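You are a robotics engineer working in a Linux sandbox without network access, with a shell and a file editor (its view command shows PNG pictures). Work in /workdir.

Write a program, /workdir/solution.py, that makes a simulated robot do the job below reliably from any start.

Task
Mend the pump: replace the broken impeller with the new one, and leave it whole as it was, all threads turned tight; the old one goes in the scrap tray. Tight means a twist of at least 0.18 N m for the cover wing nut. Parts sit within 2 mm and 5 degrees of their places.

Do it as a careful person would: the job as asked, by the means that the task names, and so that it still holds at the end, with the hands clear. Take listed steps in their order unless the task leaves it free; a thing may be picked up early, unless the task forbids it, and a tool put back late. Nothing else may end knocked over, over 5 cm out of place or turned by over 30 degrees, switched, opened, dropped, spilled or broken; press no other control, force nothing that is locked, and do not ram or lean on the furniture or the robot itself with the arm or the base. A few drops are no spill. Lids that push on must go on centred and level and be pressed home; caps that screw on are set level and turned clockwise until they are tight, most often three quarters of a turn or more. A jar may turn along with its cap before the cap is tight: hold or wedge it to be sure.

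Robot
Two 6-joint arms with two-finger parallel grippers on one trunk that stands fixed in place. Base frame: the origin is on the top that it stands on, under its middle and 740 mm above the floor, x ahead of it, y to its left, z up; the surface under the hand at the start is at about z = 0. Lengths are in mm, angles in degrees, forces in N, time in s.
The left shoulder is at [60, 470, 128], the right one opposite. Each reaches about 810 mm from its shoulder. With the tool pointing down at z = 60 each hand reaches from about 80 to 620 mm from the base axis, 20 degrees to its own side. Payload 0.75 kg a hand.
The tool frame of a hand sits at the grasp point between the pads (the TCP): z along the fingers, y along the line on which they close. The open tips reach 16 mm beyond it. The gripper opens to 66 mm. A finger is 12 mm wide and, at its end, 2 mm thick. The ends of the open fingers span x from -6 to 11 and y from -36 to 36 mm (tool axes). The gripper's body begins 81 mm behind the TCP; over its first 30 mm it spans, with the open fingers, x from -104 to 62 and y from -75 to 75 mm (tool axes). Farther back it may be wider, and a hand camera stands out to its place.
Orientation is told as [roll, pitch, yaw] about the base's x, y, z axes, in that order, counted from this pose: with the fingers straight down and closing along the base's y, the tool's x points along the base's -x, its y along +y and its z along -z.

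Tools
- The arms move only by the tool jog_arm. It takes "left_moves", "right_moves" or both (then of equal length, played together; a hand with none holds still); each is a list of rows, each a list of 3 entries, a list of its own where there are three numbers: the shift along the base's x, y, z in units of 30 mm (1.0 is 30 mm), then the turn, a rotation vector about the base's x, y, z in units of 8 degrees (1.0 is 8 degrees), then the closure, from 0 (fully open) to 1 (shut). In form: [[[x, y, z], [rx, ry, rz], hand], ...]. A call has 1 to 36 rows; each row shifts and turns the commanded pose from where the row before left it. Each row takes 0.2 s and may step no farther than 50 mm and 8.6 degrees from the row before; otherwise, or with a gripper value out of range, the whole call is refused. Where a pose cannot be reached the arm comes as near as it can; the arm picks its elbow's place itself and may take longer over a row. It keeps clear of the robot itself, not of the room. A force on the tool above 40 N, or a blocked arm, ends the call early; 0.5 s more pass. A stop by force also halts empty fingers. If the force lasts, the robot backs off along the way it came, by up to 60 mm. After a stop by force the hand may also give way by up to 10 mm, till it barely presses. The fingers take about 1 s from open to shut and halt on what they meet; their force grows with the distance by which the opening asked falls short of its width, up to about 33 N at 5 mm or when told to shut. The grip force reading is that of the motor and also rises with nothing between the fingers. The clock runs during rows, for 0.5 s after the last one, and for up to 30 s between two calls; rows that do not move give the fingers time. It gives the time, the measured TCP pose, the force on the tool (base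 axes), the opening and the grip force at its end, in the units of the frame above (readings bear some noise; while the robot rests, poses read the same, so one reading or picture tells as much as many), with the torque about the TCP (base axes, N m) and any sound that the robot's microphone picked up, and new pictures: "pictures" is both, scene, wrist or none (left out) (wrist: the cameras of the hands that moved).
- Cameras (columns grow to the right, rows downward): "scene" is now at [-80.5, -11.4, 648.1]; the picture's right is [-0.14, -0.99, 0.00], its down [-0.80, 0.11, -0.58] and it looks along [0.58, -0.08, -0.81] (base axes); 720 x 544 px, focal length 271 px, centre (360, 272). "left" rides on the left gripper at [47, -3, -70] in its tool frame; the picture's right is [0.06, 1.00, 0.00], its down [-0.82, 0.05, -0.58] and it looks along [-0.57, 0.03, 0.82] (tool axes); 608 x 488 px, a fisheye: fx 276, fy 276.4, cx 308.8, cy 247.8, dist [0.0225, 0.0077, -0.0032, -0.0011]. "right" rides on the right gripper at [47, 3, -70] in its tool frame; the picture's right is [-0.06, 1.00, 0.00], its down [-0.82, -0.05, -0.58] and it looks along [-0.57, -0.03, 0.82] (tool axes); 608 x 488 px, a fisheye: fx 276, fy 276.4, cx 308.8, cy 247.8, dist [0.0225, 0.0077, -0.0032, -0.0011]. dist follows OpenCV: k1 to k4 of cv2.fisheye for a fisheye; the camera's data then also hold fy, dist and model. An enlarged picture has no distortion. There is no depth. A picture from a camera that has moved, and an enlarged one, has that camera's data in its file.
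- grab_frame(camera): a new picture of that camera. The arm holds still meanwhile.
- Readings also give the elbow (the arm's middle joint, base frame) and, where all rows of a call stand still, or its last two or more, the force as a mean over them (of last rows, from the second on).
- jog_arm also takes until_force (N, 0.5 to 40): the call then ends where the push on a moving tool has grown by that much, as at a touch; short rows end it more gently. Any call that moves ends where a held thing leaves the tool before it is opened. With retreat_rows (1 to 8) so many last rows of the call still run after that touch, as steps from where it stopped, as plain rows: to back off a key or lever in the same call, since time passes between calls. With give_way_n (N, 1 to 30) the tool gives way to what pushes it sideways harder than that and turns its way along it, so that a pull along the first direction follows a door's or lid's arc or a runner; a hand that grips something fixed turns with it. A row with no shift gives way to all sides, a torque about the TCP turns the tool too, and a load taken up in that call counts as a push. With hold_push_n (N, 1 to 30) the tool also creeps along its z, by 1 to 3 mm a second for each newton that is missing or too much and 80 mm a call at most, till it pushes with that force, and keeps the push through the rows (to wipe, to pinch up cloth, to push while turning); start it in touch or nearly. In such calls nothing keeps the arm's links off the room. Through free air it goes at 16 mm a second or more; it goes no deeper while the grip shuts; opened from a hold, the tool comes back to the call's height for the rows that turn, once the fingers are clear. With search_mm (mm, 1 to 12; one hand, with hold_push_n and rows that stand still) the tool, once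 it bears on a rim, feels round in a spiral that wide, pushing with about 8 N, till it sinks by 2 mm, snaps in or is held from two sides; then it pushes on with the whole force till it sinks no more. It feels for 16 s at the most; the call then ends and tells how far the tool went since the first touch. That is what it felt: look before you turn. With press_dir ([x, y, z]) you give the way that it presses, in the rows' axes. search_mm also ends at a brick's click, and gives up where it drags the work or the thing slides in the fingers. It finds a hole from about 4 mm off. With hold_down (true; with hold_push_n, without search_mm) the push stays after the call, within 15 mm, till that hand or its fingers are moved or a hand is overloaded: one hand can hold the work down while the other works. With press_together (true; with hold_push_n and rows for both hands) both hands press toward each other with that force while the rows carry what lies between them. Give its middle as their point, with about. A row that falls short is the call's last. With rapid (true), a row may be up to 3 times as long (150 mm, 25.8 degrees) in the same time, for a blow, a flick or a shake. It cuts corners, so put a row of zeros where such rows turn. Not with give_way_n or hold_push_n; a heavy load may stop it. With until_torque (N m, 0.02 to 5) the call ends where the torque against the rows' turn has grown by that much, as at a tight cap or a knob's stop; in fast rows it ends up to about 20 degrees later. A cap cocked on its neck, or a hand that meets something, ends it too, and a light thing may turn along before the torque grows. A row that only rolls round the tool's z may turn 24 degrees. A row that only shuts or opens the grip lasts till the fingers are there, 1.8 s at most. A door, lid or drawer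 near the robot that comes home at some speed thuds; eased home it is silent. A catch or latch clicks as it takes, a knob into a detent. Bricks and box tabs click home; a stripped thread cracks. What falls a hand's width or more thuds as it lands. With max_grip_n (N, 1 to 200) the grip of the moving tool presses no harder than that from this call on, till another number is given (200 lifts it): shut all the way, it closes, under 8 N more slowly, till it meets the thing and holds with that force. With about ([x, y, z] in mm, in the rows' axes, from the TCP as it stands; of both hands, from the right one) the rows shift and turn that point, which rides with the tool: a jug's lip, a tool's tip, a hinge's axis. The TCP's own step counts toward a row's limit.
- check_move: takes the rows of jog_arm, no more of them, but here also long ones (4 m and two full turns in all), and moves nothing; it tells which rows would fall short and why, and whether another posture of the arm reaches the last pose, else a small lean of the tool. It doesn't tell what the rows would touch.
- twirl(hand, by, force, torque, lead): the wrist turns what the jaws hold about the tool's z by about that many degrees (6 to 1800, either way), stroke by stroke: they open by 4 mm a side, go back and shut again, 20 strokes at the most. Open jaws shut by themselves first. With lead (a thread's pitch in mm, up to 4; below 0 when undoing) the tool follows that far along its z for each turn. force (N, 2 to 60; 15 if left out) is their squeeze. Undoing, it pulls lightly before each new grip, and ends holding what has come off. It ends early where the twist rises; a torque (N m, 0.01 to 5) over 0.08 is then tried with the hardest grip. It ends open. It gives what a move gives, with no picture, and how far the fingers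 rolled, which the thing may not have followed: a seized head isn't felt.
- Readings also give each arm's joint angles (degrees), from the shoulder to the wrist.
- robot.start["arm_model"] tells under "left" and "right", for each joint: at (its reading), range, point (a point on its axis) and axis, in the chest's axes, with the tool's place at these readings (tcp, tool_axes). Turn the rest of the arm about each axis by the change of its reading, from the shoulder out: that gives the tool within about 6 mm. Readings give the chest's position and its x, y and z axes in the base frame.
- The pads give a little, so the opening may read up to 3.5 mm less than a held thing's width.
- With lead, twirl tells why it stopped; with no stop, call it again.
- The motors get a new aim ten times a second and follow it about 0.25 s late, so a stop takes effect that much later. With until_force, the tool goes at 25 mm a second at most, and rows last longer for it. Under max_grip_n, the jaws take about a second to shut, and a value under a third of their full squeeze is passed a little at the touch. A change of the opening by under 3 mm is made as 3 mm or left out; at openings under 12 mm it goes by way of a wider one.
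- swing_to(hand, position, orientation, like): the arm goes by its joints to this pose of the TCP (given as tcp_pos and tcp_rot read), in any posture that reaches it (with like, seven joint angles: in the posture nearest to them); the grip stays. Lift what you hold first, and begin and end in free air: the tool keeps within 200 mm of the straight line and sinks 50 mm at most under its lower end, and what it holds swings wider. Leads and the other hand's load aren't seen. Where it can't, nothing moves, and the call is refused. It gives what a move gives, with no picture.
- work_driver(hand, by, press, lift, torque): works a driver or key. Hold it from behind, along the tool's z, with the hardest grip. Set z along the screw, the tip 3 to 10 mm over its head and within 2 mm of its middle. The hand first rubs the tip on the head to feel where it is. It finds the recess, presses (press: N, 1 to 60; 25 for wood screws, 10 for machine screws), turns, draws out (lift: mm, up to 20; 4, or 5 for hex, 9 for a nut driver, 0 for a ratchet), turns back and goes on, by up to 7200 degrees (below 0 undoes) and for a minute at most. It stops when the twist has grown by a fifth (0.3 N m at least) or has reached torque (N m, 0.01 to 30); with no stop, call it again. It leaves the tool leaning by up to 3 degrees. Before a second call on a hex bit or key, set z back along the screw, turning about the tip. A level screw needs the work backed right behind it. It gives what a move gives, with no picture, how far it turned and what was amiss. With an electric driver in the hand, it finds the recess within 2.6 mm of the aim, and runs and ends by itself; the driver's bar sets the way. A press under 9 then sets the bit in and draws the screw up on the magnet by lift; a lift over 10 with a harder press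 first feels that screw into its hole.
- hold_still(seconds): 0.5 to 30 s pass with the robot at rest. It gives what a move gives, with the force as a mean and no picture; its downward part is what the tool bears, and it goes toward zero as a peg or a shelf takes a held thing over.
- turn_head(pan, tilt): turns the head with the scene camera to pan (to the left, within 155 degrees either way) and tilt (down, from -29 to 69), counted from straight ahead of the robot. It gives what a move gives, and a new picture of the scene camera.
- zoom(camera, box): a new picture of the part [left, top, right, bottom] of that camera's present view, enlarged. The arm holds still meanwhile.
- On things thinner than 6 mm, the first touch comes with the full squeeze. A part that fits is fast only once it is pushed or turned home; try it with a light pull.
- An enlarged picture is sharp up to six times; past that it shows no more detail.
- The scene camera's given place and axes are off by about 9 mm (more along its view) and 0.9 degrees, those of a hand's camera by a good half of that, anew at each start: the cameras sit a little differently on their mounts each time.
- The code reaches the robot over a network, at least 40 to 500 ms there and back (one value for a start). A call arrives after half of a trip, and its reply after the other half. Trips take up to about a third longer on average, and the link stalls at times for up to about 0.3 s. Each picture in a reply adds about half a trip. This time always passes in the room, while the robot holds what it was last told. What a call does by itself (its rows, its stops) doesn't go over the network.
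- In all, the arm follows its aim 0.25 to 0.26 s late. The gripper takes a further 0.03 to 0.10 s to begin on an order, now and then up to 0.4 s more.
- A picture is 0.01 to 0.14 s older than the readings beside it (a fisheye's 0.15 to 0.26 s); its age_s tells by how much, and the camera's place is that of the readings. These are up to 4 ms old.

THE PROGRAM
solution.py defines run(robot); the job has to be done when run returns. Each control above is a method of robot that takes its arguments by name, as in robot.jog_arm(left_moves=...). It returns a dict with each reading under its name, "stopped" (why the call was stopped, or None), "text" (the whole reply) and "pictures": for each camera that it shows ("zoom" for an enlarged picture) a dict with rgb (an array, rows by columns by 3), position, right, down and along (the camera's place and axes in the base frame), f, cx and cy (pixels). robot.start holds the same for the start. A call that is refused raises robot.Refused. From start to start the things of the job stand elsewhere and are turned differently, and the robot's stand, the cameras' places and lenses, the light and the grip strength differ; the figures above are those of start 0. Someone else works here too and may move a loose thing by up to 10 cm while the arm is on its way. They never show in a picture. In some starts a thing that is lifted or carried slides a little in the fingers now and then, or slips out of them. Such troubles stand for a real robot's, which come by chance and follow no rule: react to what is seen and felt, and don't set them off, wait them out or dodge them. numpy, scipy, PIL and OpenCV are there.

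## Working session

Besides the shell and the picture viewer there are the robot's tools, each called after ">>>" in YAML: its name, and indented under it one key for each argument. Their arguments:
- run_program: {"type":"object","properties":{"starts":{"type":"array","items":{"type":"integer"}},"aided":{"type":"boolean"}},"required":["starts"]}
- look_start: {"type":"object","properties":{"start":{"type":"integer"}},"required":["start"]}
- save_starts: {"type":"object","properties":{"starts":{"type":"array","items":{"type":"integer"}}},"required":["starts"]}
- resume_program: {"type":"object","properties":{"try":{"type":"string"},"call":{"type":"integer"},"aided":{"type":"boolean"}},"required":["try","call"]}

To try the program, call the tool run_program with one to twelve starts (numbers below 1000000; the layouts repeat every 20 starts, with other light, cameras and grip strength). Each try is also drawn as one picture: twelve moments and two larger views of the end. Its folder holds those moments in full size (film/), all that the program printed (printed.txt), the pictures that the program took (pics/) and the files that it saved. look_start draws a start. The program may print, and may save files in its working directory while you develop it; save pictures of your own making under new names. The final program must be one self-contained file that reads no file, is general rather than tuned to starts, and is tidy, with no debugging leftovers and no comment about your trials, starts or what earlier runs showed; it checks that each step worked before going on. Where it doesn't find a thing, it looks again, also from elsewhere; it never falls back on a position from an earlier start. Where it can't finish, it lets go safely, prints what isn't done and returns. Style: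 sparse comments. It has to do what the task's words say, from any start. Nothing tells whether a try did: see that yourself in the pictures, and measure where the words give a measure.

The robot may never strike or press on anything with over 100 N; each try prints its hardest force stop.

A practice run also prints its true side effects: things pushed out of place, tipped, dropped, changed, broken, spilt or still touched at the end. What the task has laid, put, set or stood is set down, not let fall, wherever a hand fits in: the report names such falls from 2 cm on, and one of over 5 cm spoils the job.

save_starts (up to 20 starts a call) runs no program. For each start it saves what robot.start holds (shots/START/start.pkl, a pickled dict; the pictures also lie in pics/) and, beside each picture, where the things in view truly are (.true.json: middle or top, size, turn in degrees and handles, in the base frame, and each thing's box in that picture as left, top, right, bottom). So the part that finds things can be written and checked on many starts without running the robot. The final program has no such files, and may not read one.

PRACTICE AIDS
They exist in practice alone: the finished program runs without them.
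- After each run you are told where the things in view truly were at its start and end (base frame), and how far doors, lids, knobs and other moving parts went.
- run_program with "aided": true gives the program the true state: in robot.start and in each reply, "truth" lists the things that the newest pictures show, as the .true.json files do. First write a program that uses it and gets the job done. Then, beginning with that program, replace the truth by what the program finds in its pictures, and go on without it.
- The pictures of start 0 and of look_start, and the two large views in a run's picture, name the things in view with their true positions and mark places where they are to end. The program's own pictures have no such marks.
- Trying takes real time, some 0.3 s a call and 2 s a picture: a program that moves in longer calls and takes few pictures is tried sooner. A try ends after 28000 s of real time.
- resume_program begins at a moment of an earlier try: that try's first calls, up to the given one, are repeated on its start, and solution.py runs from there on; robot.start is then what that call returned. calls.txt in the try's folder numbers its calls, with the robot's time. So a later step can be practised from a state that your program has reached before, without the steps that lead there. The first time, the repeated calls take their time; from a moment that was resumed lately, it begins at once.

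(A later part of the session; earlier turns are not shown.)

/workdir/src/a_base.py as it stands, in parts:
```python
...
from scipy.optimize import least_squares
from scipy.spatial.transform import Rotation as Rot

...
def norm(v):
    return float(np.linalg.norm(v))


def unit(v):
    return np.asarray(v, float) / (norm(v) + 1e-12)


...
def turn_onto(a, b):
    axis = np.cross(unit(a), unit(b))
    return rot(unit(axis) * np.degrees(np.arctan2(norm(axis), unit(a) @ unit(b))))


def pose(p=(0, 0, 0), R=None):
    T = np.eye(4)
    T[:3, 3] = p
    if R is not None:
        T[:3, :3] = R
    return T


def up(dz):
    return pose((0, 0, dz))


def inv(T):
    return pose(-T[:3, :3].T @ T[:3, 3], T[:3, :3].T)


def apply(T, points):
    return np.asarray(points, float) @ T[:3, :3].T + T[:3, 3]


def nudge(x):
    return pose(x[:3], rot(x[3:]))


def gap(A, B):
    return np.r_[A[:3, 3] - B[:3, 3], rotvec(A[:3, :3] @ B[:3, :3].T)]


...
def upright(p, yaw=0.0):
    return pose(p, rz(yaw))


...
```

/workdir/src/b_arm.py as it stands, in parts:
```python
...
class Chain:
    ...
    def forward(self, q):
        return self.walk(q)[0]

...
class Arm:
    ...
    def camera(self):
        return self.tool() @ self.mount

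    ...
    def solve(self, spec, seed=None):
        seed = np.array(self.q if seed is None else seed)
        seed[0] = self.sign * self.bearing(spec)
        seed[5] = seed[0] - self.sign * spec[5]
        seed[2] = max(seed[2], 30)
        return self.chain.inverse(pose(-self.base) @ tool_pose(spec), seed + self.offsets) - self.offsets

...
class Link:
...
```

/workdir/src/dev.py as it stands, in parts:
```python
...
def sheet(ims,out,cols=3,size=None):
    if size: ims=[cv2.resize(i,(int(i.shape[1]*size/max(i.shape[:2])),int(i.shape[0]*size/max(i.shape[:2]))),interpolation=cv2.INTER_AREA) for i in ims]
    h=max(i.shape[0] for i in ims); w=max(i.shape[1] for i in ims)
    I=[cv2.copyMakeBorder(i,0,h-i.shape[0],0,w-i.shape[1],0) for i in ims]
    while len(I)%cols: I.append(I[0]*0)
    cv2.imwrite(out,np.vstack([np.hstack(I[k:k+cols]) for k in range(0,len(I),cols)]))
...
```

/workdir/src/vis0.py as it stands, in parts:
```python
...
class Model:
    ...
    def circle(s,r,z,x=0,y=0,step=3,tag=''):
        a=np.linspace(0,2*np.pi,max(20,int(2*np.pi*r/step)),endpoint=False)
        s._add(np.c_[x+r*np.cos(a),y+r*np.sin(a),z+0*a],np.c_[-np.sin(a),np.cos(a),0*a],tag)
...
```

View /workdir/tmp/a.jpg

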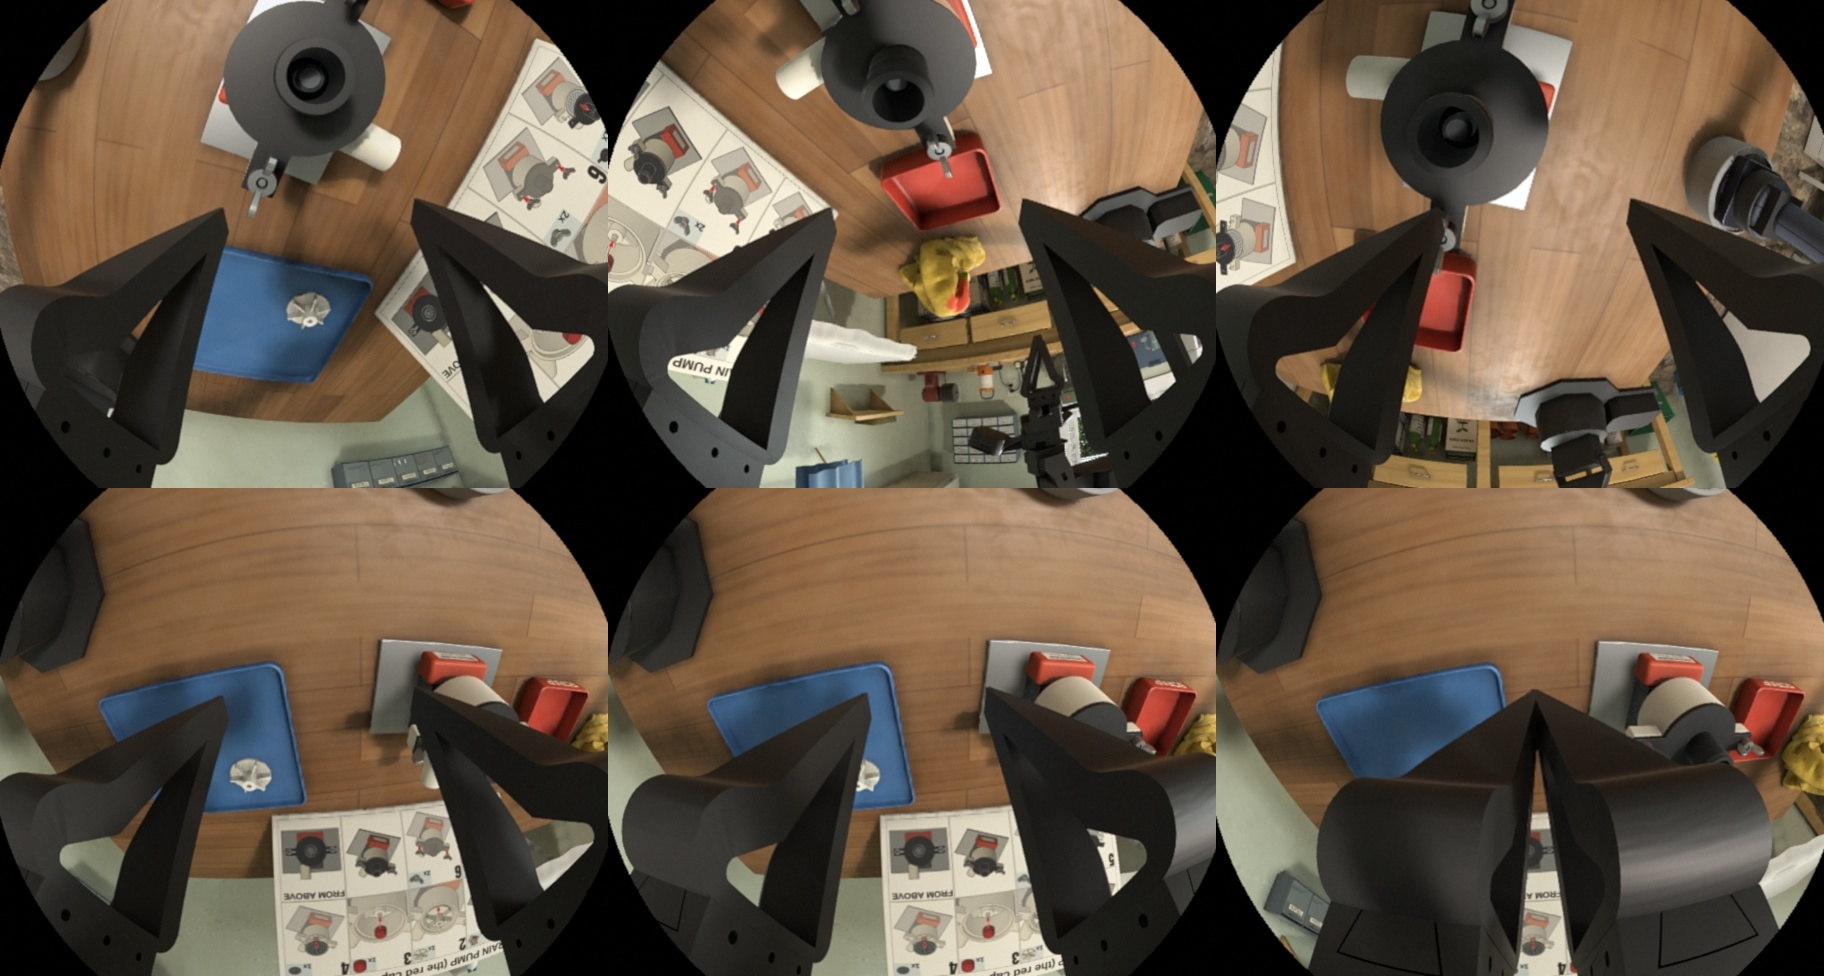

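View /workdir/tmp/b.jpg

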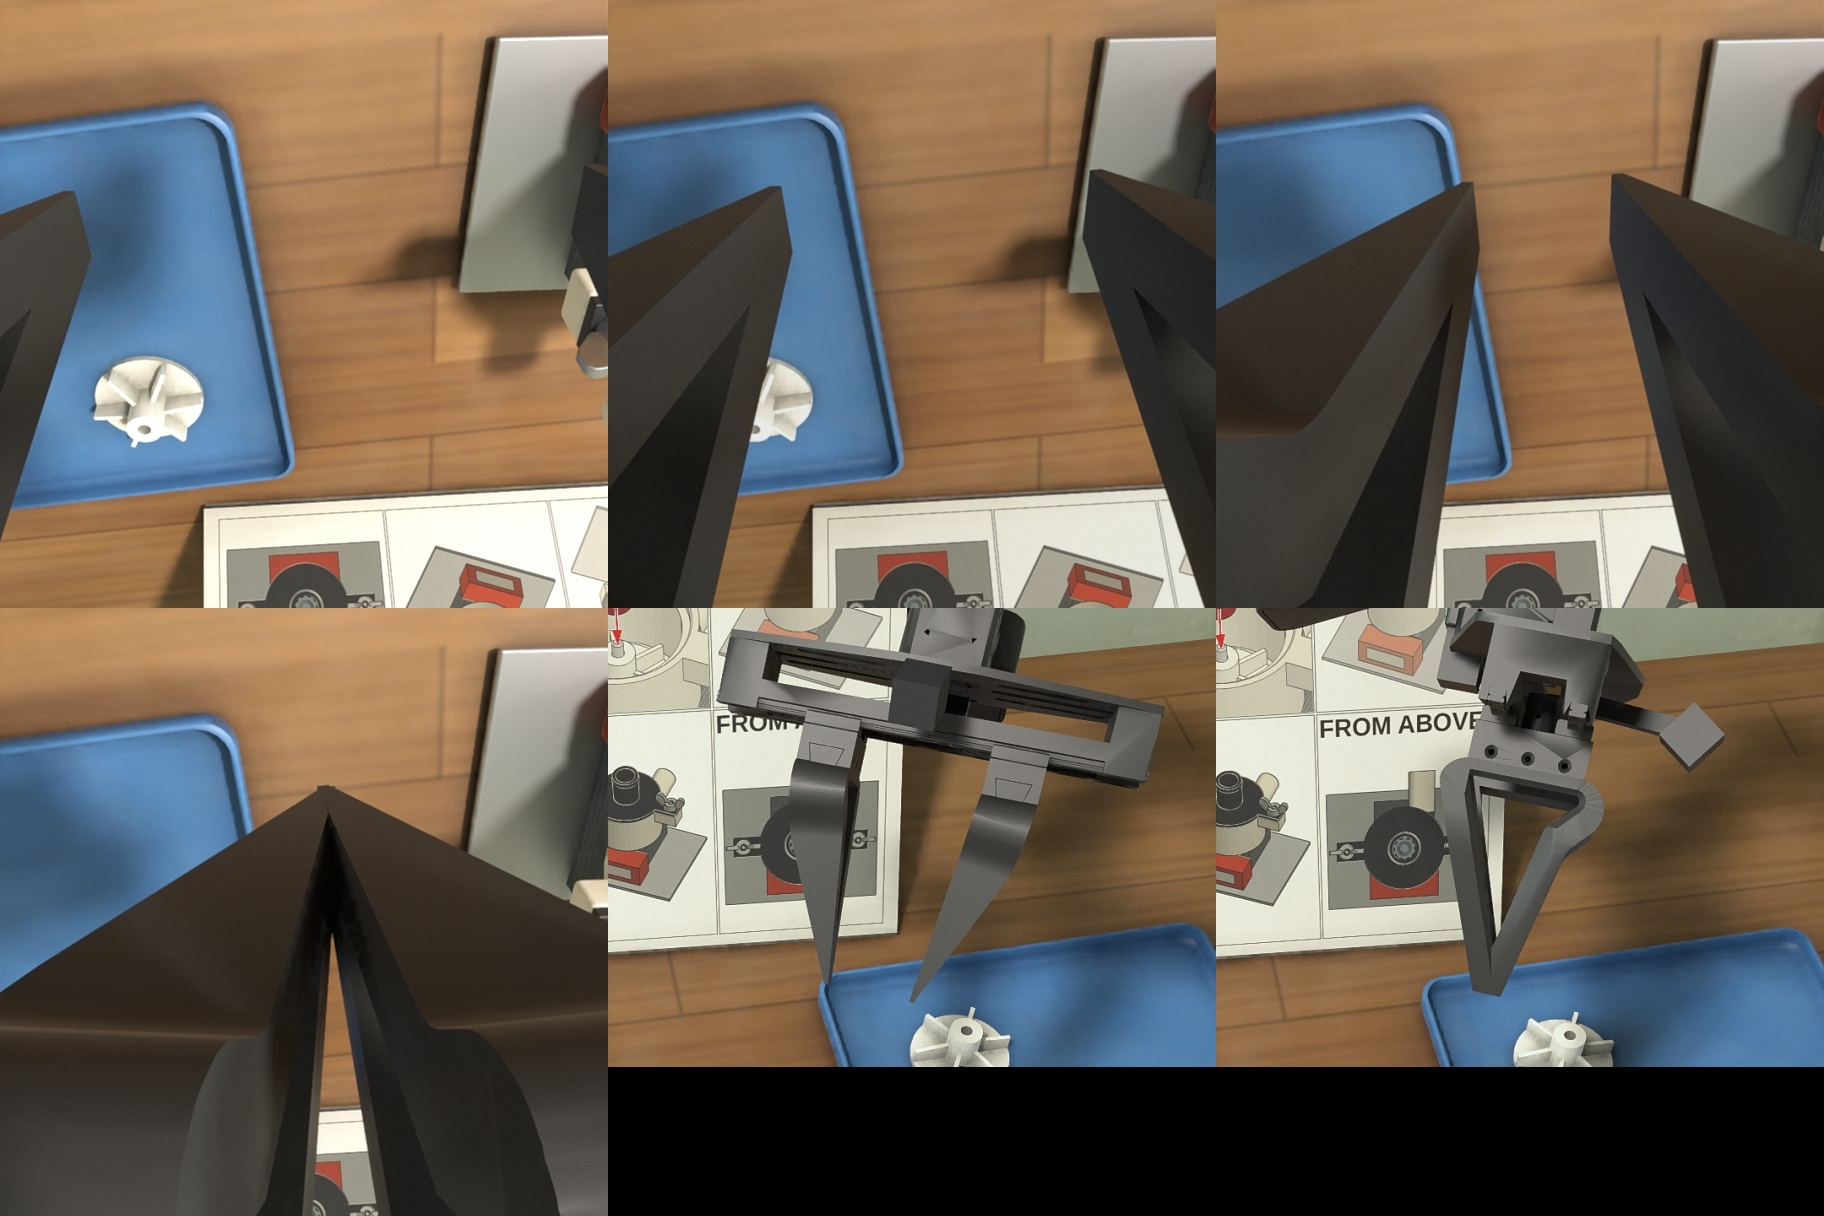

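```bash
cd /workdir && cat > src/c_sight.py <<'E'
from a_base import *


class Shape:
    """The edges of a thing, and the solids that hide edges."""

    def __init__(self, step):
        self.step = step
        self.points, self.tangents = np.zeros((0, 3)), np.zeros((0, 3))
        self.walls, self.rounds, self.hulls = [], [], []

    def _add(self, points, tangents):
        self.points, self.tangents = np.vstack([self.points, points]), np.vstack([self.tangents, tangents])

    def ring(self, r, z, x=0.0, y=0.0):
        a = np.linspace(0, 2 * np.pi, max(20, int(2 * np.pi * r / self.step)), endpoint=False)
        self._add(np.c_[x + r * np.cos(a), y + r * np.sin(a), z + 0 * a], np.c_[-np.sin(a), np.cos(a), 0 * a])

    def line(self, *corners):
        for a, b in zip(np.array(corners[:-1], float), np.array(corners[1:], float)):
            n = max(2, round(norm(b - a) / self.step))
            self._add(a + np.outer((np.arange(n) + 0.5) / n, b - a), np.tile(unit(b - a), (n, 1)))

    def frame(self, x, y, z):
        self.line((-x, -y, z), (x, -y, z), (x, y, z), (-x, y, z), (-x, -y, z))

    def round(self, r, low, high, x=0.0, bore=0.0, outline=True):
        self.rounds.append((x, r, bore, low, high))
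        if outline:
            self.walls.append((x, r, low, high))

    def hull(self, corners):
        self.hulls.append(np.unique(ConvexHull(corners).equations.round(6), axis=0))

    def block(self, low, high):
        self.hull(list(itertools.product(*zip(low, high))))

    def edges(self, eye):
        points, tangents = [self.points], [self.tangents]
        for x, r, low, high in self.walls:
            d = eye[:2] - (x, 0)
            if norm(d) > 1.1 * r:
                n = max(2, round((high - low) / self.step))
                for side in (1, -1):
                    a = np.arctan2(d[1], d[0]) + side * np.arccos(r / norm(d))
                    z = low + (high - low) * (np.arange(n) + 0.5) / n
                    points.append(np.c_[x + r * np.cos(a) + 0 * z, r * np.sin(a) + 0 * z, z])
                    tangents.append(np.tile([0, 0, 1.0], (n, 1)))
        return np.vstack(points), np.vstack(tangents)

    def hides(self, eye, points, skin=0.25):
        d = points - eye
        d = np.where(np.abs(d) < 1e-9, 1e-9, d)
        hidden = np.zeros(len(points), bool)
        for x, r, bore, low, high in self.rounds:
            o = eye[:2] - (x, 0)
            a, b = (d[:, :2] ** 2).sum(1), d[:, :2] @ o
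            root = np.sqrt(np.maximum(b * b - a * (o @ o - (r - skin) ** 2), 0))
            ends = (np.array([[low + skin], [high - skin]]) - eye[2]) / d[:, 2]
            enter = np.maximum(np.maximum((-b - root) / a, ends.min(0)), 0)
            leave = np.minimum(np.minimum((-b + root) / a, ends.max(0)), 1)
            widest = np.maximum(a * enter ** 2 + 2 * b * enter, a * leave ** 2 + 2 * b * leave) + o @ o
            hidden |= (enter < leave) & (widest > (bore + skin) ** 2 * (bore > 0))
        for planes in self.hulls:
            rate = d @ planes[:, :3].T + 1e-12
            t = -(planes[:, :3] @ eye + planes[:, 3] + skin) / rate
            hidden |= np.where(rate < 0, t, 0).max(1).clip(0) < np.where(rate > 0, t, 1).min(1).clip(None, 1)
        return hidden


class View:
    """A picture, the pose of its camera, and the (shape, pose) pairs that stand in front of things."""

    BINS = 12

    def __init__(self, picture, T, blinds=()):
        self.T, self.rgb, self.blinds = T, picture['rgb'], list(blinds)
        self.f = np.array([picture['f'], picture.get('fy', picture['f'])])
        self.centre = np.array([picture['cx'], picture['cy']]) - 0.5
        self.dist = np.r_[np.array(picture['dist'])[::-1], 1] if picture.get('model') == 'fisheye' else None
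        self.size = np.array(self.rgb.shape[1::-1])
        self.image = cv2.GaussianBlur(np.sqrt(self.rgb.astype(np.float32) + 8) * 16, (0, 0), 0.8)
        self._maps = {}

    def project(self, points):
        p = (np.asarray(points, float) - self.T[:3, 3]) @ self.T[:3, :3]
        if self.dist is None:
            return p[..., :2] / np.maximum(p[..., 2:], 1e-3) * self.f + self.centre
        r = np.hypot(p[..., 0], p[..., 1]) + 1e-9
        t = np.minimum(np.arctan2(r, p[..., 2]), 1.5)
        return p[..., :2] * (t * np.polyval(self.dist, t * t) / r)[..., None] * self.f + self.centre

    def ray(self, pixels):
        m = (np.asarray(pixels, float) - self.centre) / self.f
        r = np.linalg.norm(m, axis=-1, keepdims=True) + 1e-9
        t = np.arctan(r)
        for _ in range(8 * (self.dist is not None)):
            t = r / np.polyval(self.dist, np.minimum(t * t, 2.2))
        return np.concatenate([m * np.sin(t) / r, np.cos(t)], -1) @ self.T[:3, :3].T

    def on_plane(self, pixels, z):
        d = self.ray(pixels)
        return self.T[:3, 3] + d * (z - self.T[2, 3]) / np.minimum(d[..., 2:], -1e-3)

    def scale(self, p):
        return self.f[0] / norm(p - self.T[:3, 3])

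    def inside(self, pixels, rim=4):
        ok = ((pixels > rim) & (pixels < self.size - 1 - rim)).all(-1)
        return ok if self.dist is None else ok & (np.linalg.norm(pixels - self.centre, axis=-1) < 300 - rim)

    def clear(self, points, others=(), skin=0.25):
        """Which of these points nothing hides."""
        seen = self.inside(self.project(points))
        for items, margin in ((others, skin), (self.blinds, -0.4)):
            for shape, T in items:
                back = inv(T)
                seen &= ~shape.hides(apply(back, self.T[:3, 3]), apply(back, points), margin)
        return seen

    def outline(self, items, others=()):
        """Visible edge points of the items, with their pixels and the edges' normals in the picture."""
        points, tangents = [], []
        for shape, T in items:
            p, t = shape.edges(apply(inv(T), self.T[:3, 3]))
            points.append(apply(T, p))
            tangents.append(t @ T[:3, :3].T)
        points, tangents = np.vstack(points), np.vstack(tangents)
        seen = self.clear(points, list(items) + list(others))
        points, pixels = points[seen], self.project(points[seen])
        along = self.project(points + 0.1 * tangents[seen]) - pixels
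        along /= np.linalg.norm(along, axis=1, keepdims=True) + 1e-9
        return points, pixels, np.c_[-along[:, 1], along[:, 0]]

    def sample(self, image, pixels):
        pixels = pixels.astype(np.float32)
        return cv2.remap(image, pixels[..., 0], pixels[..., 1], cv2.INTER_LINEAR, borderMode=cv2.BORDER_REPLICATE)

    def match(self, pixels, normals, reach):
        """For each pixel, the offset along its normal to the likeliest edge, and a weight."""
        o = np.arange(-np.ceil(reach) - 1, np.ceil(reach) + 1.01, 0.5)
        across = pixels[:, None] + o[None, :, None] * normals[:, None]
        along = np.c_[normals[:, 1], -normals[:, 0]][:, None]
        profile = sum(self.sample(self.image, across + k * along) for k in (-1, 0, 1)) / 3
        o, slope = o[2:-2], np.linalg.norm(profile[:, 3:-1] - profile[:, 1:-3], axis=2)
        peaks = np.zeros_like(slope)
        peaks[:, 1:-1] = slope[:, 1:-1] * ((slope[:, 1:-1] >= slope[:, :-2]) & (slope[:, 1:-1] > slope[:, 2:]))
        merit = np.sqrt(np.minimum(peaks, 40)) * np.exp(-0.5 * (o / (0.6 * reach)) ** 2) * (peaks > 3.5)
        rows, best = np.arange(len(slope)), np.clip(merit.argmax(1), 1, len(o) - 2)
        a, b, c = (slope[rows, best + k] for k in (-1, 0, 1))
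        offset = o[best] + 0.25 * np.clip((a - c) / np.minimum(a - 2 * b + c, -1e-6), -2, 2)
        return offset, (merit.max(1) > 0) * np.minimum(b / 15, 1)

    def edge_maps(self, spread):
        """How much each pixel's surroundings look like an edge, for each direction of the edge's normal."""
        if spread not in self._maps:
            dx, dy = cv2.Sobel(self.image, -1, 1, 0) / 8, cv2.Sobel(self.image, -1, 0, 1) / 8
            maps = []
            for a in np.arange(self.BINS) * np.pi / self.BINS:
                across = np.linalg.norm(dx * np.cos(a) + dy * np.sin(a), axis=2)
                along = np.linalg.norm(dy * np.cos(a) - dx * np.sin(a), axis=2)
                edge = np.clip((across - 2 * along - 1) / 6, 0, 1).astype(np.float32)
                maps.append(cv2.GaussianBlur(cv2.dilate(edge, np.ones((spread, spread))), (0, 0), 0.3 + spread / 3))
            self._maps[spread] = np.array(maps)
        return self._maps[spread]

    def score(self, pixels, normals, spread=3):
        """The edge likeness of outlines, given as pixels of shape (tries, points, 2)."""
        bins = np.round(np.arctan2(normals[:, 1], normals[:, 0]) / np.pi * self.BINS).astype(int) % self.BINS
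        at = np.clip(pixels + 0.5, 0, self.size - 1).astype(int)
        return self.edge_maps(spread)[bins, at[..., 1], at[..., 0]].mean(-1)


class Fit:
    def __init__(self, T, quality=0.0, count=0, information=None):
        self.T, self.quality, self.count, self.information = T, quality, count, information
        self.p = T[:3, 3]


def carried(items, T):
    return [(shape, T @ local) for shape, local in items]


def fit(views, items, T, sigma, reaches=(3, 2, 1.2, 0.8, 0.5), others=(), prior=None):
    """Moves a rigid group of items onto the edges in the views; sigma and the result are in the group's own axes."""
    prior = T if prior is None else prior
    stiffness = np.diag(1 / np.asarray(sigma, float) ** 2)
    for reach in reaches:
        marks = []
        for view in views:
            points, pixels, normals = view.outline(carried(items, T), others)
            if len(points) > 5:
                span = max(2.0, reach * view.scale(points.mean(0)))
                offset, weight = view.match(pixels, normals, span)
                marks.append((view, apply(inv(T), points), pixels + offset[:, None] * normals, normals, weight, span))
        if not marks:
            return Fit(T)
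        for _ in range(3):
            H, b, hits = np.zeros((6, 6)), stiffness @ gap(inv(prior) @ T, np.eye(4)), []
            for view, local, target, normals, weight, span in marks:
                r, *moved = (((view.project(apply(T, local + d)) - target) * normals).sum(1)
                             for d in np.vstack([np.zeros(3), 0.01 * np.eye(3)]))
                slope = (np.array(moved) - r).T / 0.01
                J = np.hstack([slope, np.radians(np.cross(local, slope))])
                w = 16 * weight / (span ** 2 + 16 * r ** 2)
                H += J.T @ (J * w[:, None])
                b += J.T @ (w * r)
                hits.append((np.abs(r) < 0.45 * span) & (weight > 0))
            T = T @ nudge(-np.linalg.solve(H + stiffness, b))
    hits = np.concatenate(hits)
    return Fit(T, float(hits.mean()), int(hits.sum()), H)


def best_few(scores, places, count, apart):
    picked = []
    scores = np.array(scores, float)
    while len(picked) < count and scores.max() > 0:
        picked.append(int(scores.argmax()))
        scores[np.linalg.norm(places - places[picked[-1]], axis=1) < apart] = 0
    return picked


def slide(view, items, T, reach, count=3, others=()):
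    """Poses at which the outline, shifted in the picture by up to reach pixels, lies best on edges."""
    _, pixels, normals = view.outline(carried(items, T), others)
    if len(pixels) < 10:
        return []
    shifts = np.array(list(itertools.product(np.arange(-reach, reach + 1, 2), repeat=2)))
    middle, found = pixels.mean(0), []
    for k in best_few(view.score(pixels + shifts[:, None], normals, 5), shifts, count, 8):
        turn = turn_onto(view.ray(middle), view.ray(middle + shifts[k]))
        found.append(pose(view.T[:3, 3] - turn @ view.T[:3, 3], turn) @ T)
    return found


def sweep(view, items, poses, radius, count=3, others=(), cell=40.0):
    """The best of the poses, each shifted along the table by up to radius."""
    grain = max(0.7, 2.0 / view.scale(poses[0][:3, 3]))
    cell = min(cell, radius)
    spots = np.arange(-round(radius / cell - 0.4) // 2, round(radius / cell - 0.4) // 2 + 2) * 2 * cell
    spots = spots[np.abs(spots) - cell < radius - 1]
    shifts = np.array(list(itertools.product(np.arange(-cell, cell + 0.1, grain), repeat=2)))
    tries = []
    for T, x, y in itertools.product(poses, spots, spots):
        T = pose((x, y, 0)) @ T
        points, pixels, normals = view.outline(carried(items, T), others)
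        if len(points) > 15:
            keep = slice(None, None, len(points) // 130 + 1)
            slope = np.array([view.project(points[keep] + d) - pixels[keep] for d in np.eye(3)[:2]])
            scores = view.score(pixels[keep] + np.tensordot(shifts, slope, 1), normals[keep])
            scores *= min(1.0, len(points) / 60) * (np.linalg.norm(shifts + (x, y), axis=1) < radius + grain)
            tries += [(scores[k], pose((*shifts[k], 0)) @ T) for k in best_few(scores, shifts, 2, 6)]
    if not tries:
        return []
    places = np.array([apply(T, [[12, 0, 0], [0, 0, 12]]).ravel() for _, T in tries])
    return [tries[k][1] for k in best_few([score for score, _ in tries], places, count, 6)]
E
sed -i 's/^from scipy.spatial.transform import Rotation as Rot/from scipy.spatial import ConvexHull\nfrom scipy.spatial.transform import Rotation as Rot/' src/a_base.py
cat > tmp/c1.py <<'E'
import sys;sys.path[:0]=['src']
from dev import *;from b_arm import *;from c_sight import *
np.set_printoptions(suppress=True,linewidth=200,precision=2)
def body():
    s=Shape(3);s.frame(80,60,5.8);s.ring(43.1,55);s.round(43.1,55,105)
    s.block((-70,-10,95),(70,10,105));s.block((-35,-52,0),(35,45,45));s.block((8,0,62),(36,78,92));return s
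def cover():
    s=Shape(2.5);s.ring(43,4);s.ring(16,39.8);s.ring(11.75,39.8);s.round(43,0,4,outline=False);s.round(16,4,39.8,bore=11.75,outline=False)
    for k in (1,-1): s.line((k*42,10,4),(k*70,10,4),(k*70,-10,4),(k*42,-10,4))
    s.block((-70,-10,0),(70,10,4));return s
def nut():
    s=Shape(2);s.ring(8,9);s.round(8,0,9,outline=False);s.block((6,-2,4),(18,2,20));s.block((-18,-2,4),(-6,2,20));return s
PUMP=[(body(),pose()),(cover(),up(105)),(nut(),pose((60,0,109.5))),(nut(),pose((-60,0,109.5)))]
class R: pass
def calibrate(arm,shots,world):
    base0,mount0=arm.mount0
    def unpack(x): return x[:6],x[6:9],mount0@nudge(x[9:15])
    def res(x):
        off,base,mount=unpack(x);o=[x/([3,3,3,3,3,3]+[20]*3+[6]*3+[.6]*3)]
        for q,seen,root in shots:
            o.append(root@gap(inv(seen)@inv(pose(base)@arm.chain.forward(q+off)@mount)@world,np.eye(4)))
        return np.concatenate(o)
    s=least_squares(res,np.zeros(15),loss='soft_l1',f_scale=2);arm.offsets,arm.base,arm.mount=unpack(s.x)
    return s
def whiten(f):
    P=np.eye(6);P[:3,3:]=np.radians([[0,100,0],[-100,0,0],[0,0,0]])
    C=np.linalg.inv(f.information+np.eye(6)*1e-4)*4+np.linalg.inv(P)@np.diag([.25,.25,.25,.06,.06,.12])**2@np.linalg.inv(P).T
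    return np.linalg.cholesky(np.linalg.inv(C)).T
def load(run):
    st,log=pickle.load(open('runs/%s/log.pkl'%run,'rb'));r=R();r.start=st;L=Link(r)
    T={t['name']:t for t in st['truth'] if 'centre' in t};W=upright(np.array(T['pump cover']['centre'])*[1,1,0],T['pump cover']['yaw'])
    for side,a in L.arms.items():
        a.mount0=(None,a.mount);shots=[]
        for sd,tag,q,w,pic in log:
            if sd!=side or tag!='cal': continue
            a.q=q;v=View(pic,a.camera())
            f=max((fit([v],PUMP,T0,[30,30,30,6,6,6],(6,4,3,2,1.2,.8,.5)) for T0 in slide(v,PUMP,W,70 if len(shots)<1 else 40)),key=lambda f:f.quality)
            if f.quality>.6: shots.append((q,inv(v.T)@f.T,whiten(f)));s=calibrate(a,shots,W)
            if __name__=='__main__': print(side,round(f.quality,2),f.count,gap(f.T@up(100),W@up(100)),s.x)
        if __name__=='__main__':
            print(s.fun[15:].reshape(-1,6).std(0),np.sqrt(np.diag(np.linalg.inv(s.jac.T@s.jac))))
    return L,log,W
if __name__=='__main__':
  for run in ('008_start3','008_start8'): load(run)
E
time python3 tmp/c1.py
```

```text
left 0.92 326 [-6.07  9.98 -2.4  -0.77  1.53  0.65] [ 0.42  0.42 -0.3  -1.62  0.08 -0.21  1.41 -9.43  3.08  0.79 -0.15 -0.37  0.04 -0.05 -0.03]
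left 0.9 314 [-7.31 -7.72  2.35 -0.21  0.07 -0.08] [ 0.25  0.67 -0.15 -1.54 -0.06 -0.41 -2.05 -0.88  3.71  8.52 -2.57 -4.36  0.24  0.12  0.03]
left 0.91 303 [-0.07 -0.12  0.4   0.36 -0.15  0.14] [ 0.96  0.22 -0.04 -1.65  0.13  0.28  3.77  0.43  0.54  9.44 -2.96 -4.34  0.13  0.08 -0.03]
left 0.83 300 [-0.16  0.42 -0.04  0.37  0.05  0.25] [ 1.03  0.1   0.03 -1.67  0.05  0.32  4.32  0.68 -0.6   9.7  -2.66 -4.58  0.14 -0.02 -0.11]
left 0.97 277 [ 0.47  0.09 -0.1  -0.13  0.04  0.03] [ 1.04  0.12  0.17 -1.69 -0.1   0.32  4.09  0.77  0.92  9.78 -3.21 -4.28  0.11 -0.02 -0.1 ]
left 0.86 329 [ 0.46 -0.26 -0.21  0.07 -0.21  0.  ] [ 0.73  0.12  0.22 -1.62 -0.15  0.03  1.75 -0.09  1.81  9.72 -3.6  -3.83  0.15 -0.07 -0.13]
left 0.88 329 [ 0.57 -0.03 -0.67  0.17 -0.1  -0.14] [ 0.78  0.1   0.13 -1.62 -0.05  0.1   2.24  0.03  0.87  9.78 -3.36 -4.13  0.12 -0.07 -0.13]
[0.48 0.7  0.84 0.77 0.97 0.45] [0.18 0.14 0.15 0.04 0.18 0.61 1.46 0.81 1.45 0.57 0.43 0.45 0.05 0.34 0.48]
right 0.9 279 [  3.55 -11.41  -1.41  -2.83   0.93   2.21] [-0.24 -0.57 -0.62  0.33 -1.58  1.96 -9.95  0.58 -8.52 -0.88 -0.65  0.37  0.04  0.    0.1 ]
right 0.84 307 [-3.41  0.5  -1.3   0.31  0.29  0.19] [ -0.52  -0.93  -0.35   0.04  -1.77   1.71 -11.3    4.57  -9.25  -2.19   0.19   1.47   0.1   -0.33  -0.13]
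right 0.83 226 [ 0.33  1.03 -0.26  0.6  -0.46  0.  ] [ 0.76 -0.32  0.14 -0.43 -2.57  3.08 -3.56 -1.15 -0.18 -3.23 -0.2   2.8   0.49 -0.38 -0.09]
right 0.86 228 [-0.25  0.74  0.58 -0.13  0.22  0.  ] [ 0.77 -0.22 -0.07 -0.46 -2.55  3.07 -3.81 -2.07 -0.44 -2.89 -0.35  2.77  0.51 -0.44 -0.13]
right 0.9 311 [-0.06 -0.3  -0.1   0.22 -0.26 -0.05] [ 0.7  -0.13 -0.16 -0.4  -2.48  3.   -4.17 -1.91  0.01 -3.08 -0.64  2.69  0.43 -0.38 -0.09]
right 0.83 291 [ 0.46 -0.23 -0.06 -0.28 -0.33 -0.01] [ 0.2  -0.16 -0.17 -0.27 -2.46  2.53 -7.66 -0.28 -0.31 -2.95 -0.71  2.51  0.38 -0.28 -0.05]
right 0.89 285 [-0.45  0.19  0.22  0.13  0.22  0.16] [ 0.21 -0.09 -0.24 -0.31 -2.45  2.56 -7.75 -0.51 -0.48 -2.9  -0.48  2.26  0.36 -0.31 -0.06]
[0.53 0.79 0.62 1.57 1.01 0.47] [0.2  0.13 0.17 0.05 0.2  0.63 1.52 0.88 1.55 0.54 0.45 0.47 0.05 0.35 0.49]
left 0.91 312 [-9.37 -5.44 -2.36 -3.15  3.28  0.92] [ 0.64  0.43  0.42 -3.84  1.27 -0.28 -1.25 -5.55  7.12  0.51  0.3  -0.56  0.07 -0.11 -0.07]
left 0.81 310 [-6.86  2.62  0.14 -0.15  0.95 -0.27] [ 0.33  0.69  0.35 -4.45  1.79 -0.6  -0.45 -5.93  8.31  2.94  3.93  1.14 -0.03  0.68  0.44]
left 0.92 294 [-0.28  0.27  0.26  0.34 -0.17  0.13] [ 1.02  0.35  0.26 -4.53  2.1   0.05  5.37 -4.81  4.83  3.7   3.83  1.09 -0.14  0.64  0.38]
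left 0.9 248 [ 0.85  0.16  0.52  0.24 -0.11 -0.04] [ 0.97  0.33 -0.04 -4.49  2.36  0.02  5.15 -4.96  1.58  3.81  4.76  0.07 -0.11  0.58  0.34]
left 0.95 192 [-0.34 -0.22 -0.19 -0.01  0.18  0.23] [ 0.88  0.38 -0.16 -4.52  2.41 -0.11  4.34 -5.04  0.68  3.78  5.27 -0.39 -0.13  0.53  0.32]
left 0.73 254 [-0.32  0.32 -0.21  0.11  0.02 -0.13] [ 0.87  0.31 -0.2  -4.52  2.51 -0.11  4.4  -5.39 -0.69  3.81  5.71 -0.82 -0.15  0.51  0.31]
left 0.91 381 [ 0.15  0.14 -0.47  0.09 -0.08 -0.12] [ 0.87  0.3  -0.2  -4.51  2.5  -0.08  4.42 -5.36 -0.72  3.87  5.72 -0.9  -0.17  0.51  0.31]
[0.46 0.68 0.76 0.71 0.57 0.82] [0.18 0.16 0.14 0.04 0.18 0.65 1.51 0.8  1.49 0.49 0.4  0.44 0.05 0.36 0.51]
right 0.38 94 [-6.13  5.65 -0.02  1.5  -0.13  0.66] [ 0.87  0.3  -0.2  -4.51  2.5  -0.08  4.42 -5.36 -0.72  3.87  5.72 -0.9  -0.17  0.51  0.31]
right 0.36 102 [-12.44  10.31  -2.11   1.63   6.12   0.62] [ 0.87  0.3  -0.2  -4.51  2.5  -0.08  4.42 -5.36 -0.72  3.87  5.72 -0.9  -0.17  0.51  0.31]
right 0.87 272 [-5.94 -2.59 14.99  1.87 -1.5   1.03] [-0.6   1.41  0.39  0.5   0.45  0.42  5.32  7.19 -0.41 -0.15  0.41  0.67  0.04  0.    0.02]
right 0.81 239 [ 9.98  4.3  -0.9  -0.16  1.16 -0.14] [-0.24 -0.51  1.03  0.47  0.81  0.8   7.93  0.59 -7.66  2.71  4.3  12.14  0.93 -0.15 -0.09]
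right 0.88 267 [-0.94 -5.34 -1.55  0.36 -0.81 -0.06] [ 0.51  0.01 -0.28  0.38  2.07  1.61 11.45 -0.73 -3.47  0.68 -2.61 14.47  0.42 -0.44 -0.23]
right 0.93 298 [ 0.1   0.88  0.32 -0.24 -0.19  0.03] [ 0.25  0.11 -0.16  0.46  1.78  1.34  9.37 -1.15 -0.47  0.55 -3.91 15.63  0.4  -0.37 -0.19]
right 0.86 290 [-0.55 -0.26  0.11 -0.12  0.34  0.09] [ 0.24  0.14 -0.11  0.38  1.67  1.35  9.01 -1.29  0.03  0.53 -4.01 15.55  0.31 -0.34 -0.17]
[0.5  0.51 0.7  2.16 0.83 0.51] [0.27 0.14 0.26 0.07 0.28 0.66 1.97 0.92 2.31 0.56 0.64 0.69 0.07 0.35 0.5 ]
real	0m16.344s
user	0m15.645s
sys	0m0.704s
```

```bash
cd /workdir && cat >> src/dev.py <<'E'
def draw(v,items,k=1,others=(),crop=None,im=None,col=(0,255,0)):
    if im is None: im=cv2.resize(v.rgb[:,:,::-1],None,fx=k,fy=k,interpolation=cv2.INTER_CUBIC)
    px=v.outline(items,others)[1] if items else []
    for p in px: cv2.circle(im,tuple((((p+.5)*k-.5)*8).round().astype(int)),7,col,-1,cv2.LINE_AA,3)
    if crop and len(px):
        lo=np.maximum((px.min(0)*k-crop).astype(int),0);hi=(px.max(0)*k+crop).astype(int);im=im[lo[1]:hi[1],lo[0]:hi[0]]
    return im
E
cat > tmp/c2.py <<'E'
import sys;sys.path[:0]=['src','tmp']
from c1 import *
L,log,W=load('008_start8');a=L.arms['right'];out=[]
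for sd,tag,q,w,pic in log:
    if sd=='right' and tag=='cal':
        a.q=q;v=View(pic,a.camera());f=fit([v],PUMP,W,[30,30,30,6,6,6]);print(f.quality,gap(f.T@up(100),W@up(100)));out.append(draw(v,carried(PUMP,W))[:330])
sheet(out[:6],'tmp/a.jpg',3)
E
python3 tmp/c2.py
```

```text
0.9523809523809523 [ 0.43  0.42  0.2  -0.1  -0.04 -0.16]
0.9178082191780822 [-0.64  0.29 -0.13 -0.05 -0.01  0.01]
0.8717948717948718 [ 0.11 -0.1   0.41  0.18 -0.19 -0.15]
0.8074324324324325 [-0.17 -0.04 -0.21  0.07  0.4   0.07]
0.8807947019867549 [ 0.13 -0.05  0.06  0.01 -0.06 -0.01]
0.9254658385093167 [ 0.03  0.26 -0.07 -0.05 -0.06 -0.  ]
0.8630952380952381 [-0.2  -0.08  0.02 -0.06  0.22  0.04]
```

View /workdir/tmp/a.jpg

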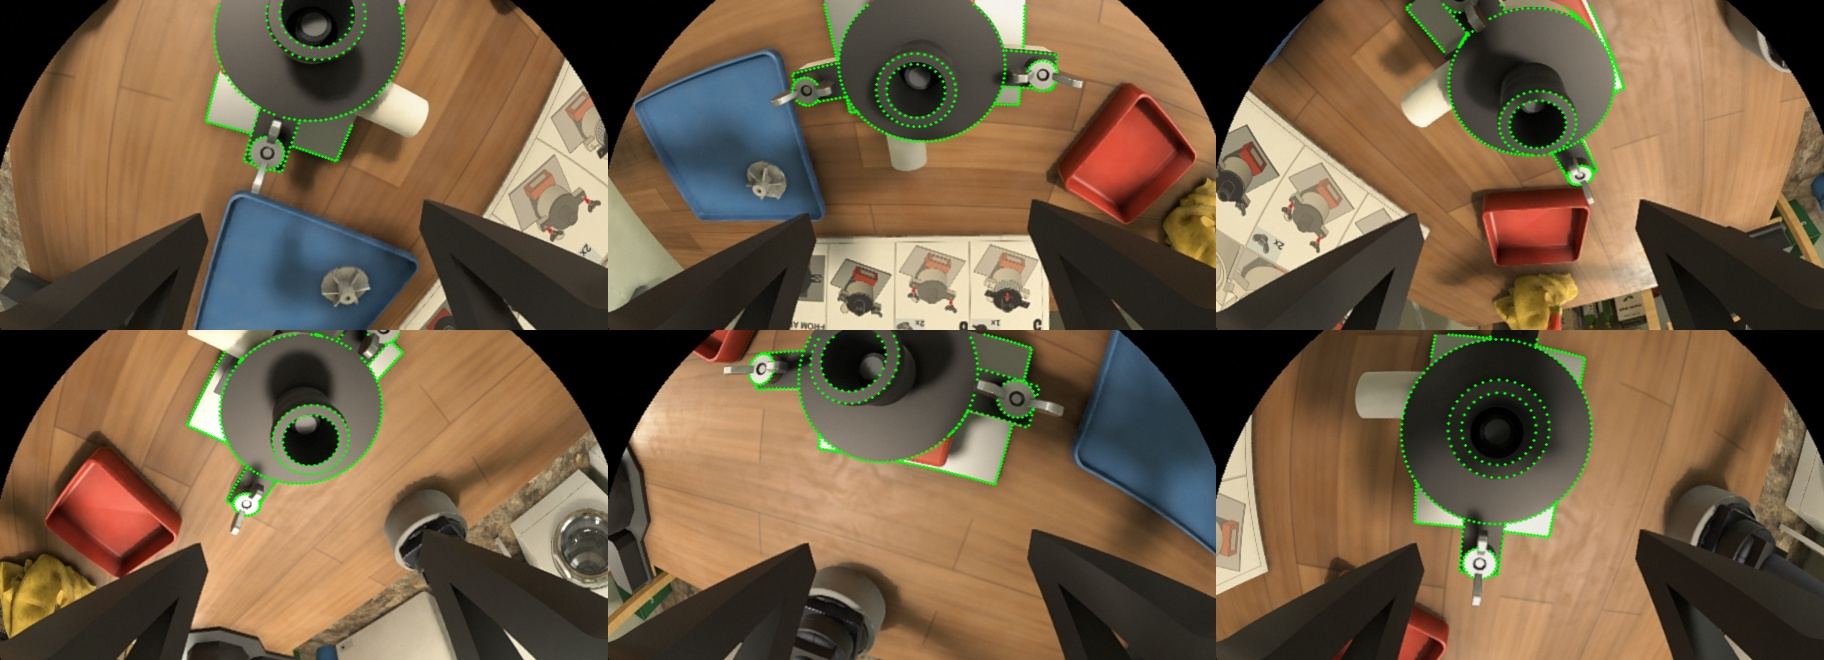

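```bash
cd /workdir && cat >> src/dev.py <<'E'
def refine2(G,keys,obs,iters=4,reach=(1.5,1,.7,.5),prior=3.,show=True):
    """obs: dicts with views, build(G)->items, T, sigma, others"""
    import c_sight as S
    from scipy.spatial import cKDTree
    G=dict(G);G0=dict(G)
    for it in range(iters):
        rc=reach[min(it,len(reach)-1)];H=np.eye(len(keys))/prior**2;b=np.array([G[k]-G0[k] for k in keys])/prior**2;qs=[]
        for o in obs:
            items=o['build'](G);alts=[o['build']({**G,k:G[k]+1e-4}) for k in keys];o.setdefault('T0',o['T'])
            f=S.fit(o['views'],items,o['T'],o['sigma'],(rc,rc),o.get('others',()),o['T0']);T=o['T']=f.T;qs.append(f.quality);o['q']=f.quality
            n=len(keys);HH=np.zeros((n+6,n+6));bb=np.zeros(n+6);HH[n:,n:]=np.diag(1/np.array(o['sigma'],float)**2)
            bb[n:]=HH[n:,n:]@S.gap(S.inv(o['T0'])@T,np.eye(4))
            for v in o['views']:
                P,uv,nn=v.outline(S.carried(items,T),o.get('others',()))
                if len(P)<6: continue
                span=max(2,rc*v.scale(P.mean(0)));d,w=v.match(uv,nn,span);tg=uv+d[:,None]*nn
                allp=lambda its:np.vstack([S.apply(L,s.edges(S.apply(S.inv(L),v.T[:3,3]))[0]) for s,L in S.carried(its,T)])
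                A=allp(items);idx=cKDTree(A).query(P)[1];res=lambda Q:((v.project(Q)-tg)*nn).sum(1);r=res(P);J=[]
                for al in alts:
                    B=allp(al);J.append((res(B[idx])-r)/1e-4 if len(B)==len(A) else r*0)
                for e in np.eye(6): J.append((res(S.apply(T@S.nudge(e*1e-4)@S.inv(T),P))-r)/1e-4)
                J=np.array(J).T;W=16*w/(span**2+16*r**2);HH+=J.T@(J*W[:,None]);bb+=J.T@(W*r)
            K=HH[:n,n:]@np.linalg.inv(HH[n:,n:]);H+=HH[:n,:n]-K@HH[n:,:n];b+=bb[:n]-K@bb[n:]
        for k,x in zip(keys,-np.linalg.solve(H,b)): G[k]+=x
    sd=np.sqrt(np.diag(np.linalg.inv(H)))
    if show: print(np.round(np.mean(qs),3),' '.join('%s=%.2f(%.2f)'%(k,G[k],s) for k,s in zip(keys,sd)))
    return G
E
cat > tmp/c3.py <<'E'
import sys;sys.path[:0]=['src','tmp']
from c1 import *
D=[]
for run in ('008_start3','008_start8'):
    L,log,W=load(run)
    for sd,tag,q,w,pic in log:
        if tag in('fing','fz'): D.append((run,sd,tag,w,pic,L.arms[sd].mount,L.arms[sd].mount0[1]))
        if tag=='cal': D.append((run,sd,tag,w,pic,L.arms[sd].mount,L.arms[sd].mount0[1]))
pickle.dump(D,open('tmp/fing.pkl','wb'))
E
python3 tmp/c3.py; cat > tmp/c4.py <<'E'
import sys;sys.path[:0]=['src','tmp']
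from c1 import *
D=pickle.load(open('tmp/fing.pkl','rb'))
Z=[d for d in D if d[0]=='008_start3' and d[1]=='right' and d[2]=='fz'];print([d[3] for d in Z])
def tri(w,a,b,d):
    v=View(d[4],d[5]);o=v.T[:3,3];r1,r2=v.ray(a),v.ray(b)
    s=least_squares(lambda p:np.r_[np.cross(r1,p*[1,-1,1]-o),np.cross(r2,p-o)],[0,20,0]);return s.x-[0,w/2,0],np.abs(s.fun).max()
d=Z[1]
for a,b in (((173,187),(482,170)),((184,252),(476,238)),((142,306),(527,291)),((165,187),(491,170))): print(tri(d[3],a,b,d))
d=Z[2]
for a,b in (((257,183),(396,174)),((263,248),(394,241)),((238,300),(430,292))): print(tri(d[3],a,b,d))
F=[d for d in D if d[0]=='008_start3' and d[1]=='right' and d[2]=='fing']
im=[cv2.resize((np.clip((d[4]['rgb'][170:,:,::-1]/255.)**.6,0,1)*255).astype(np.uint8),None,fx=2.5,fy=2.5,interpolation=cv2.INTER_CUBIC) for d in F[1:2]]
sheet(im,'tmp/a.jpg',1)
E
python3 tmp/c4.py
```

```text
[66.0, 40.0, 17.9, 0.0]
(array([19.03, -5.48, -7.64]), np.float64(0.004375168970394583))
(array([ 9.48, -4.49, -3.76]), np.float64(0.05518290983440011))
(array([ 17.57,  -5.64, -25.23]), np.float64(0.13334463738959812))
(array([ 21.5 ,  -6.  , -12.87]), np.float64(0.042801751840197966))
(array([19.97, -2.63, -9.62]), np.float64(0.05834685846841481))
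(array([ 2.73, -0.75,  7.75]), np.float64(0.014743440036490085))
(array([ 20.22,  -2.38, -28.7 ]), np.float64(0.045888147809339586))
```

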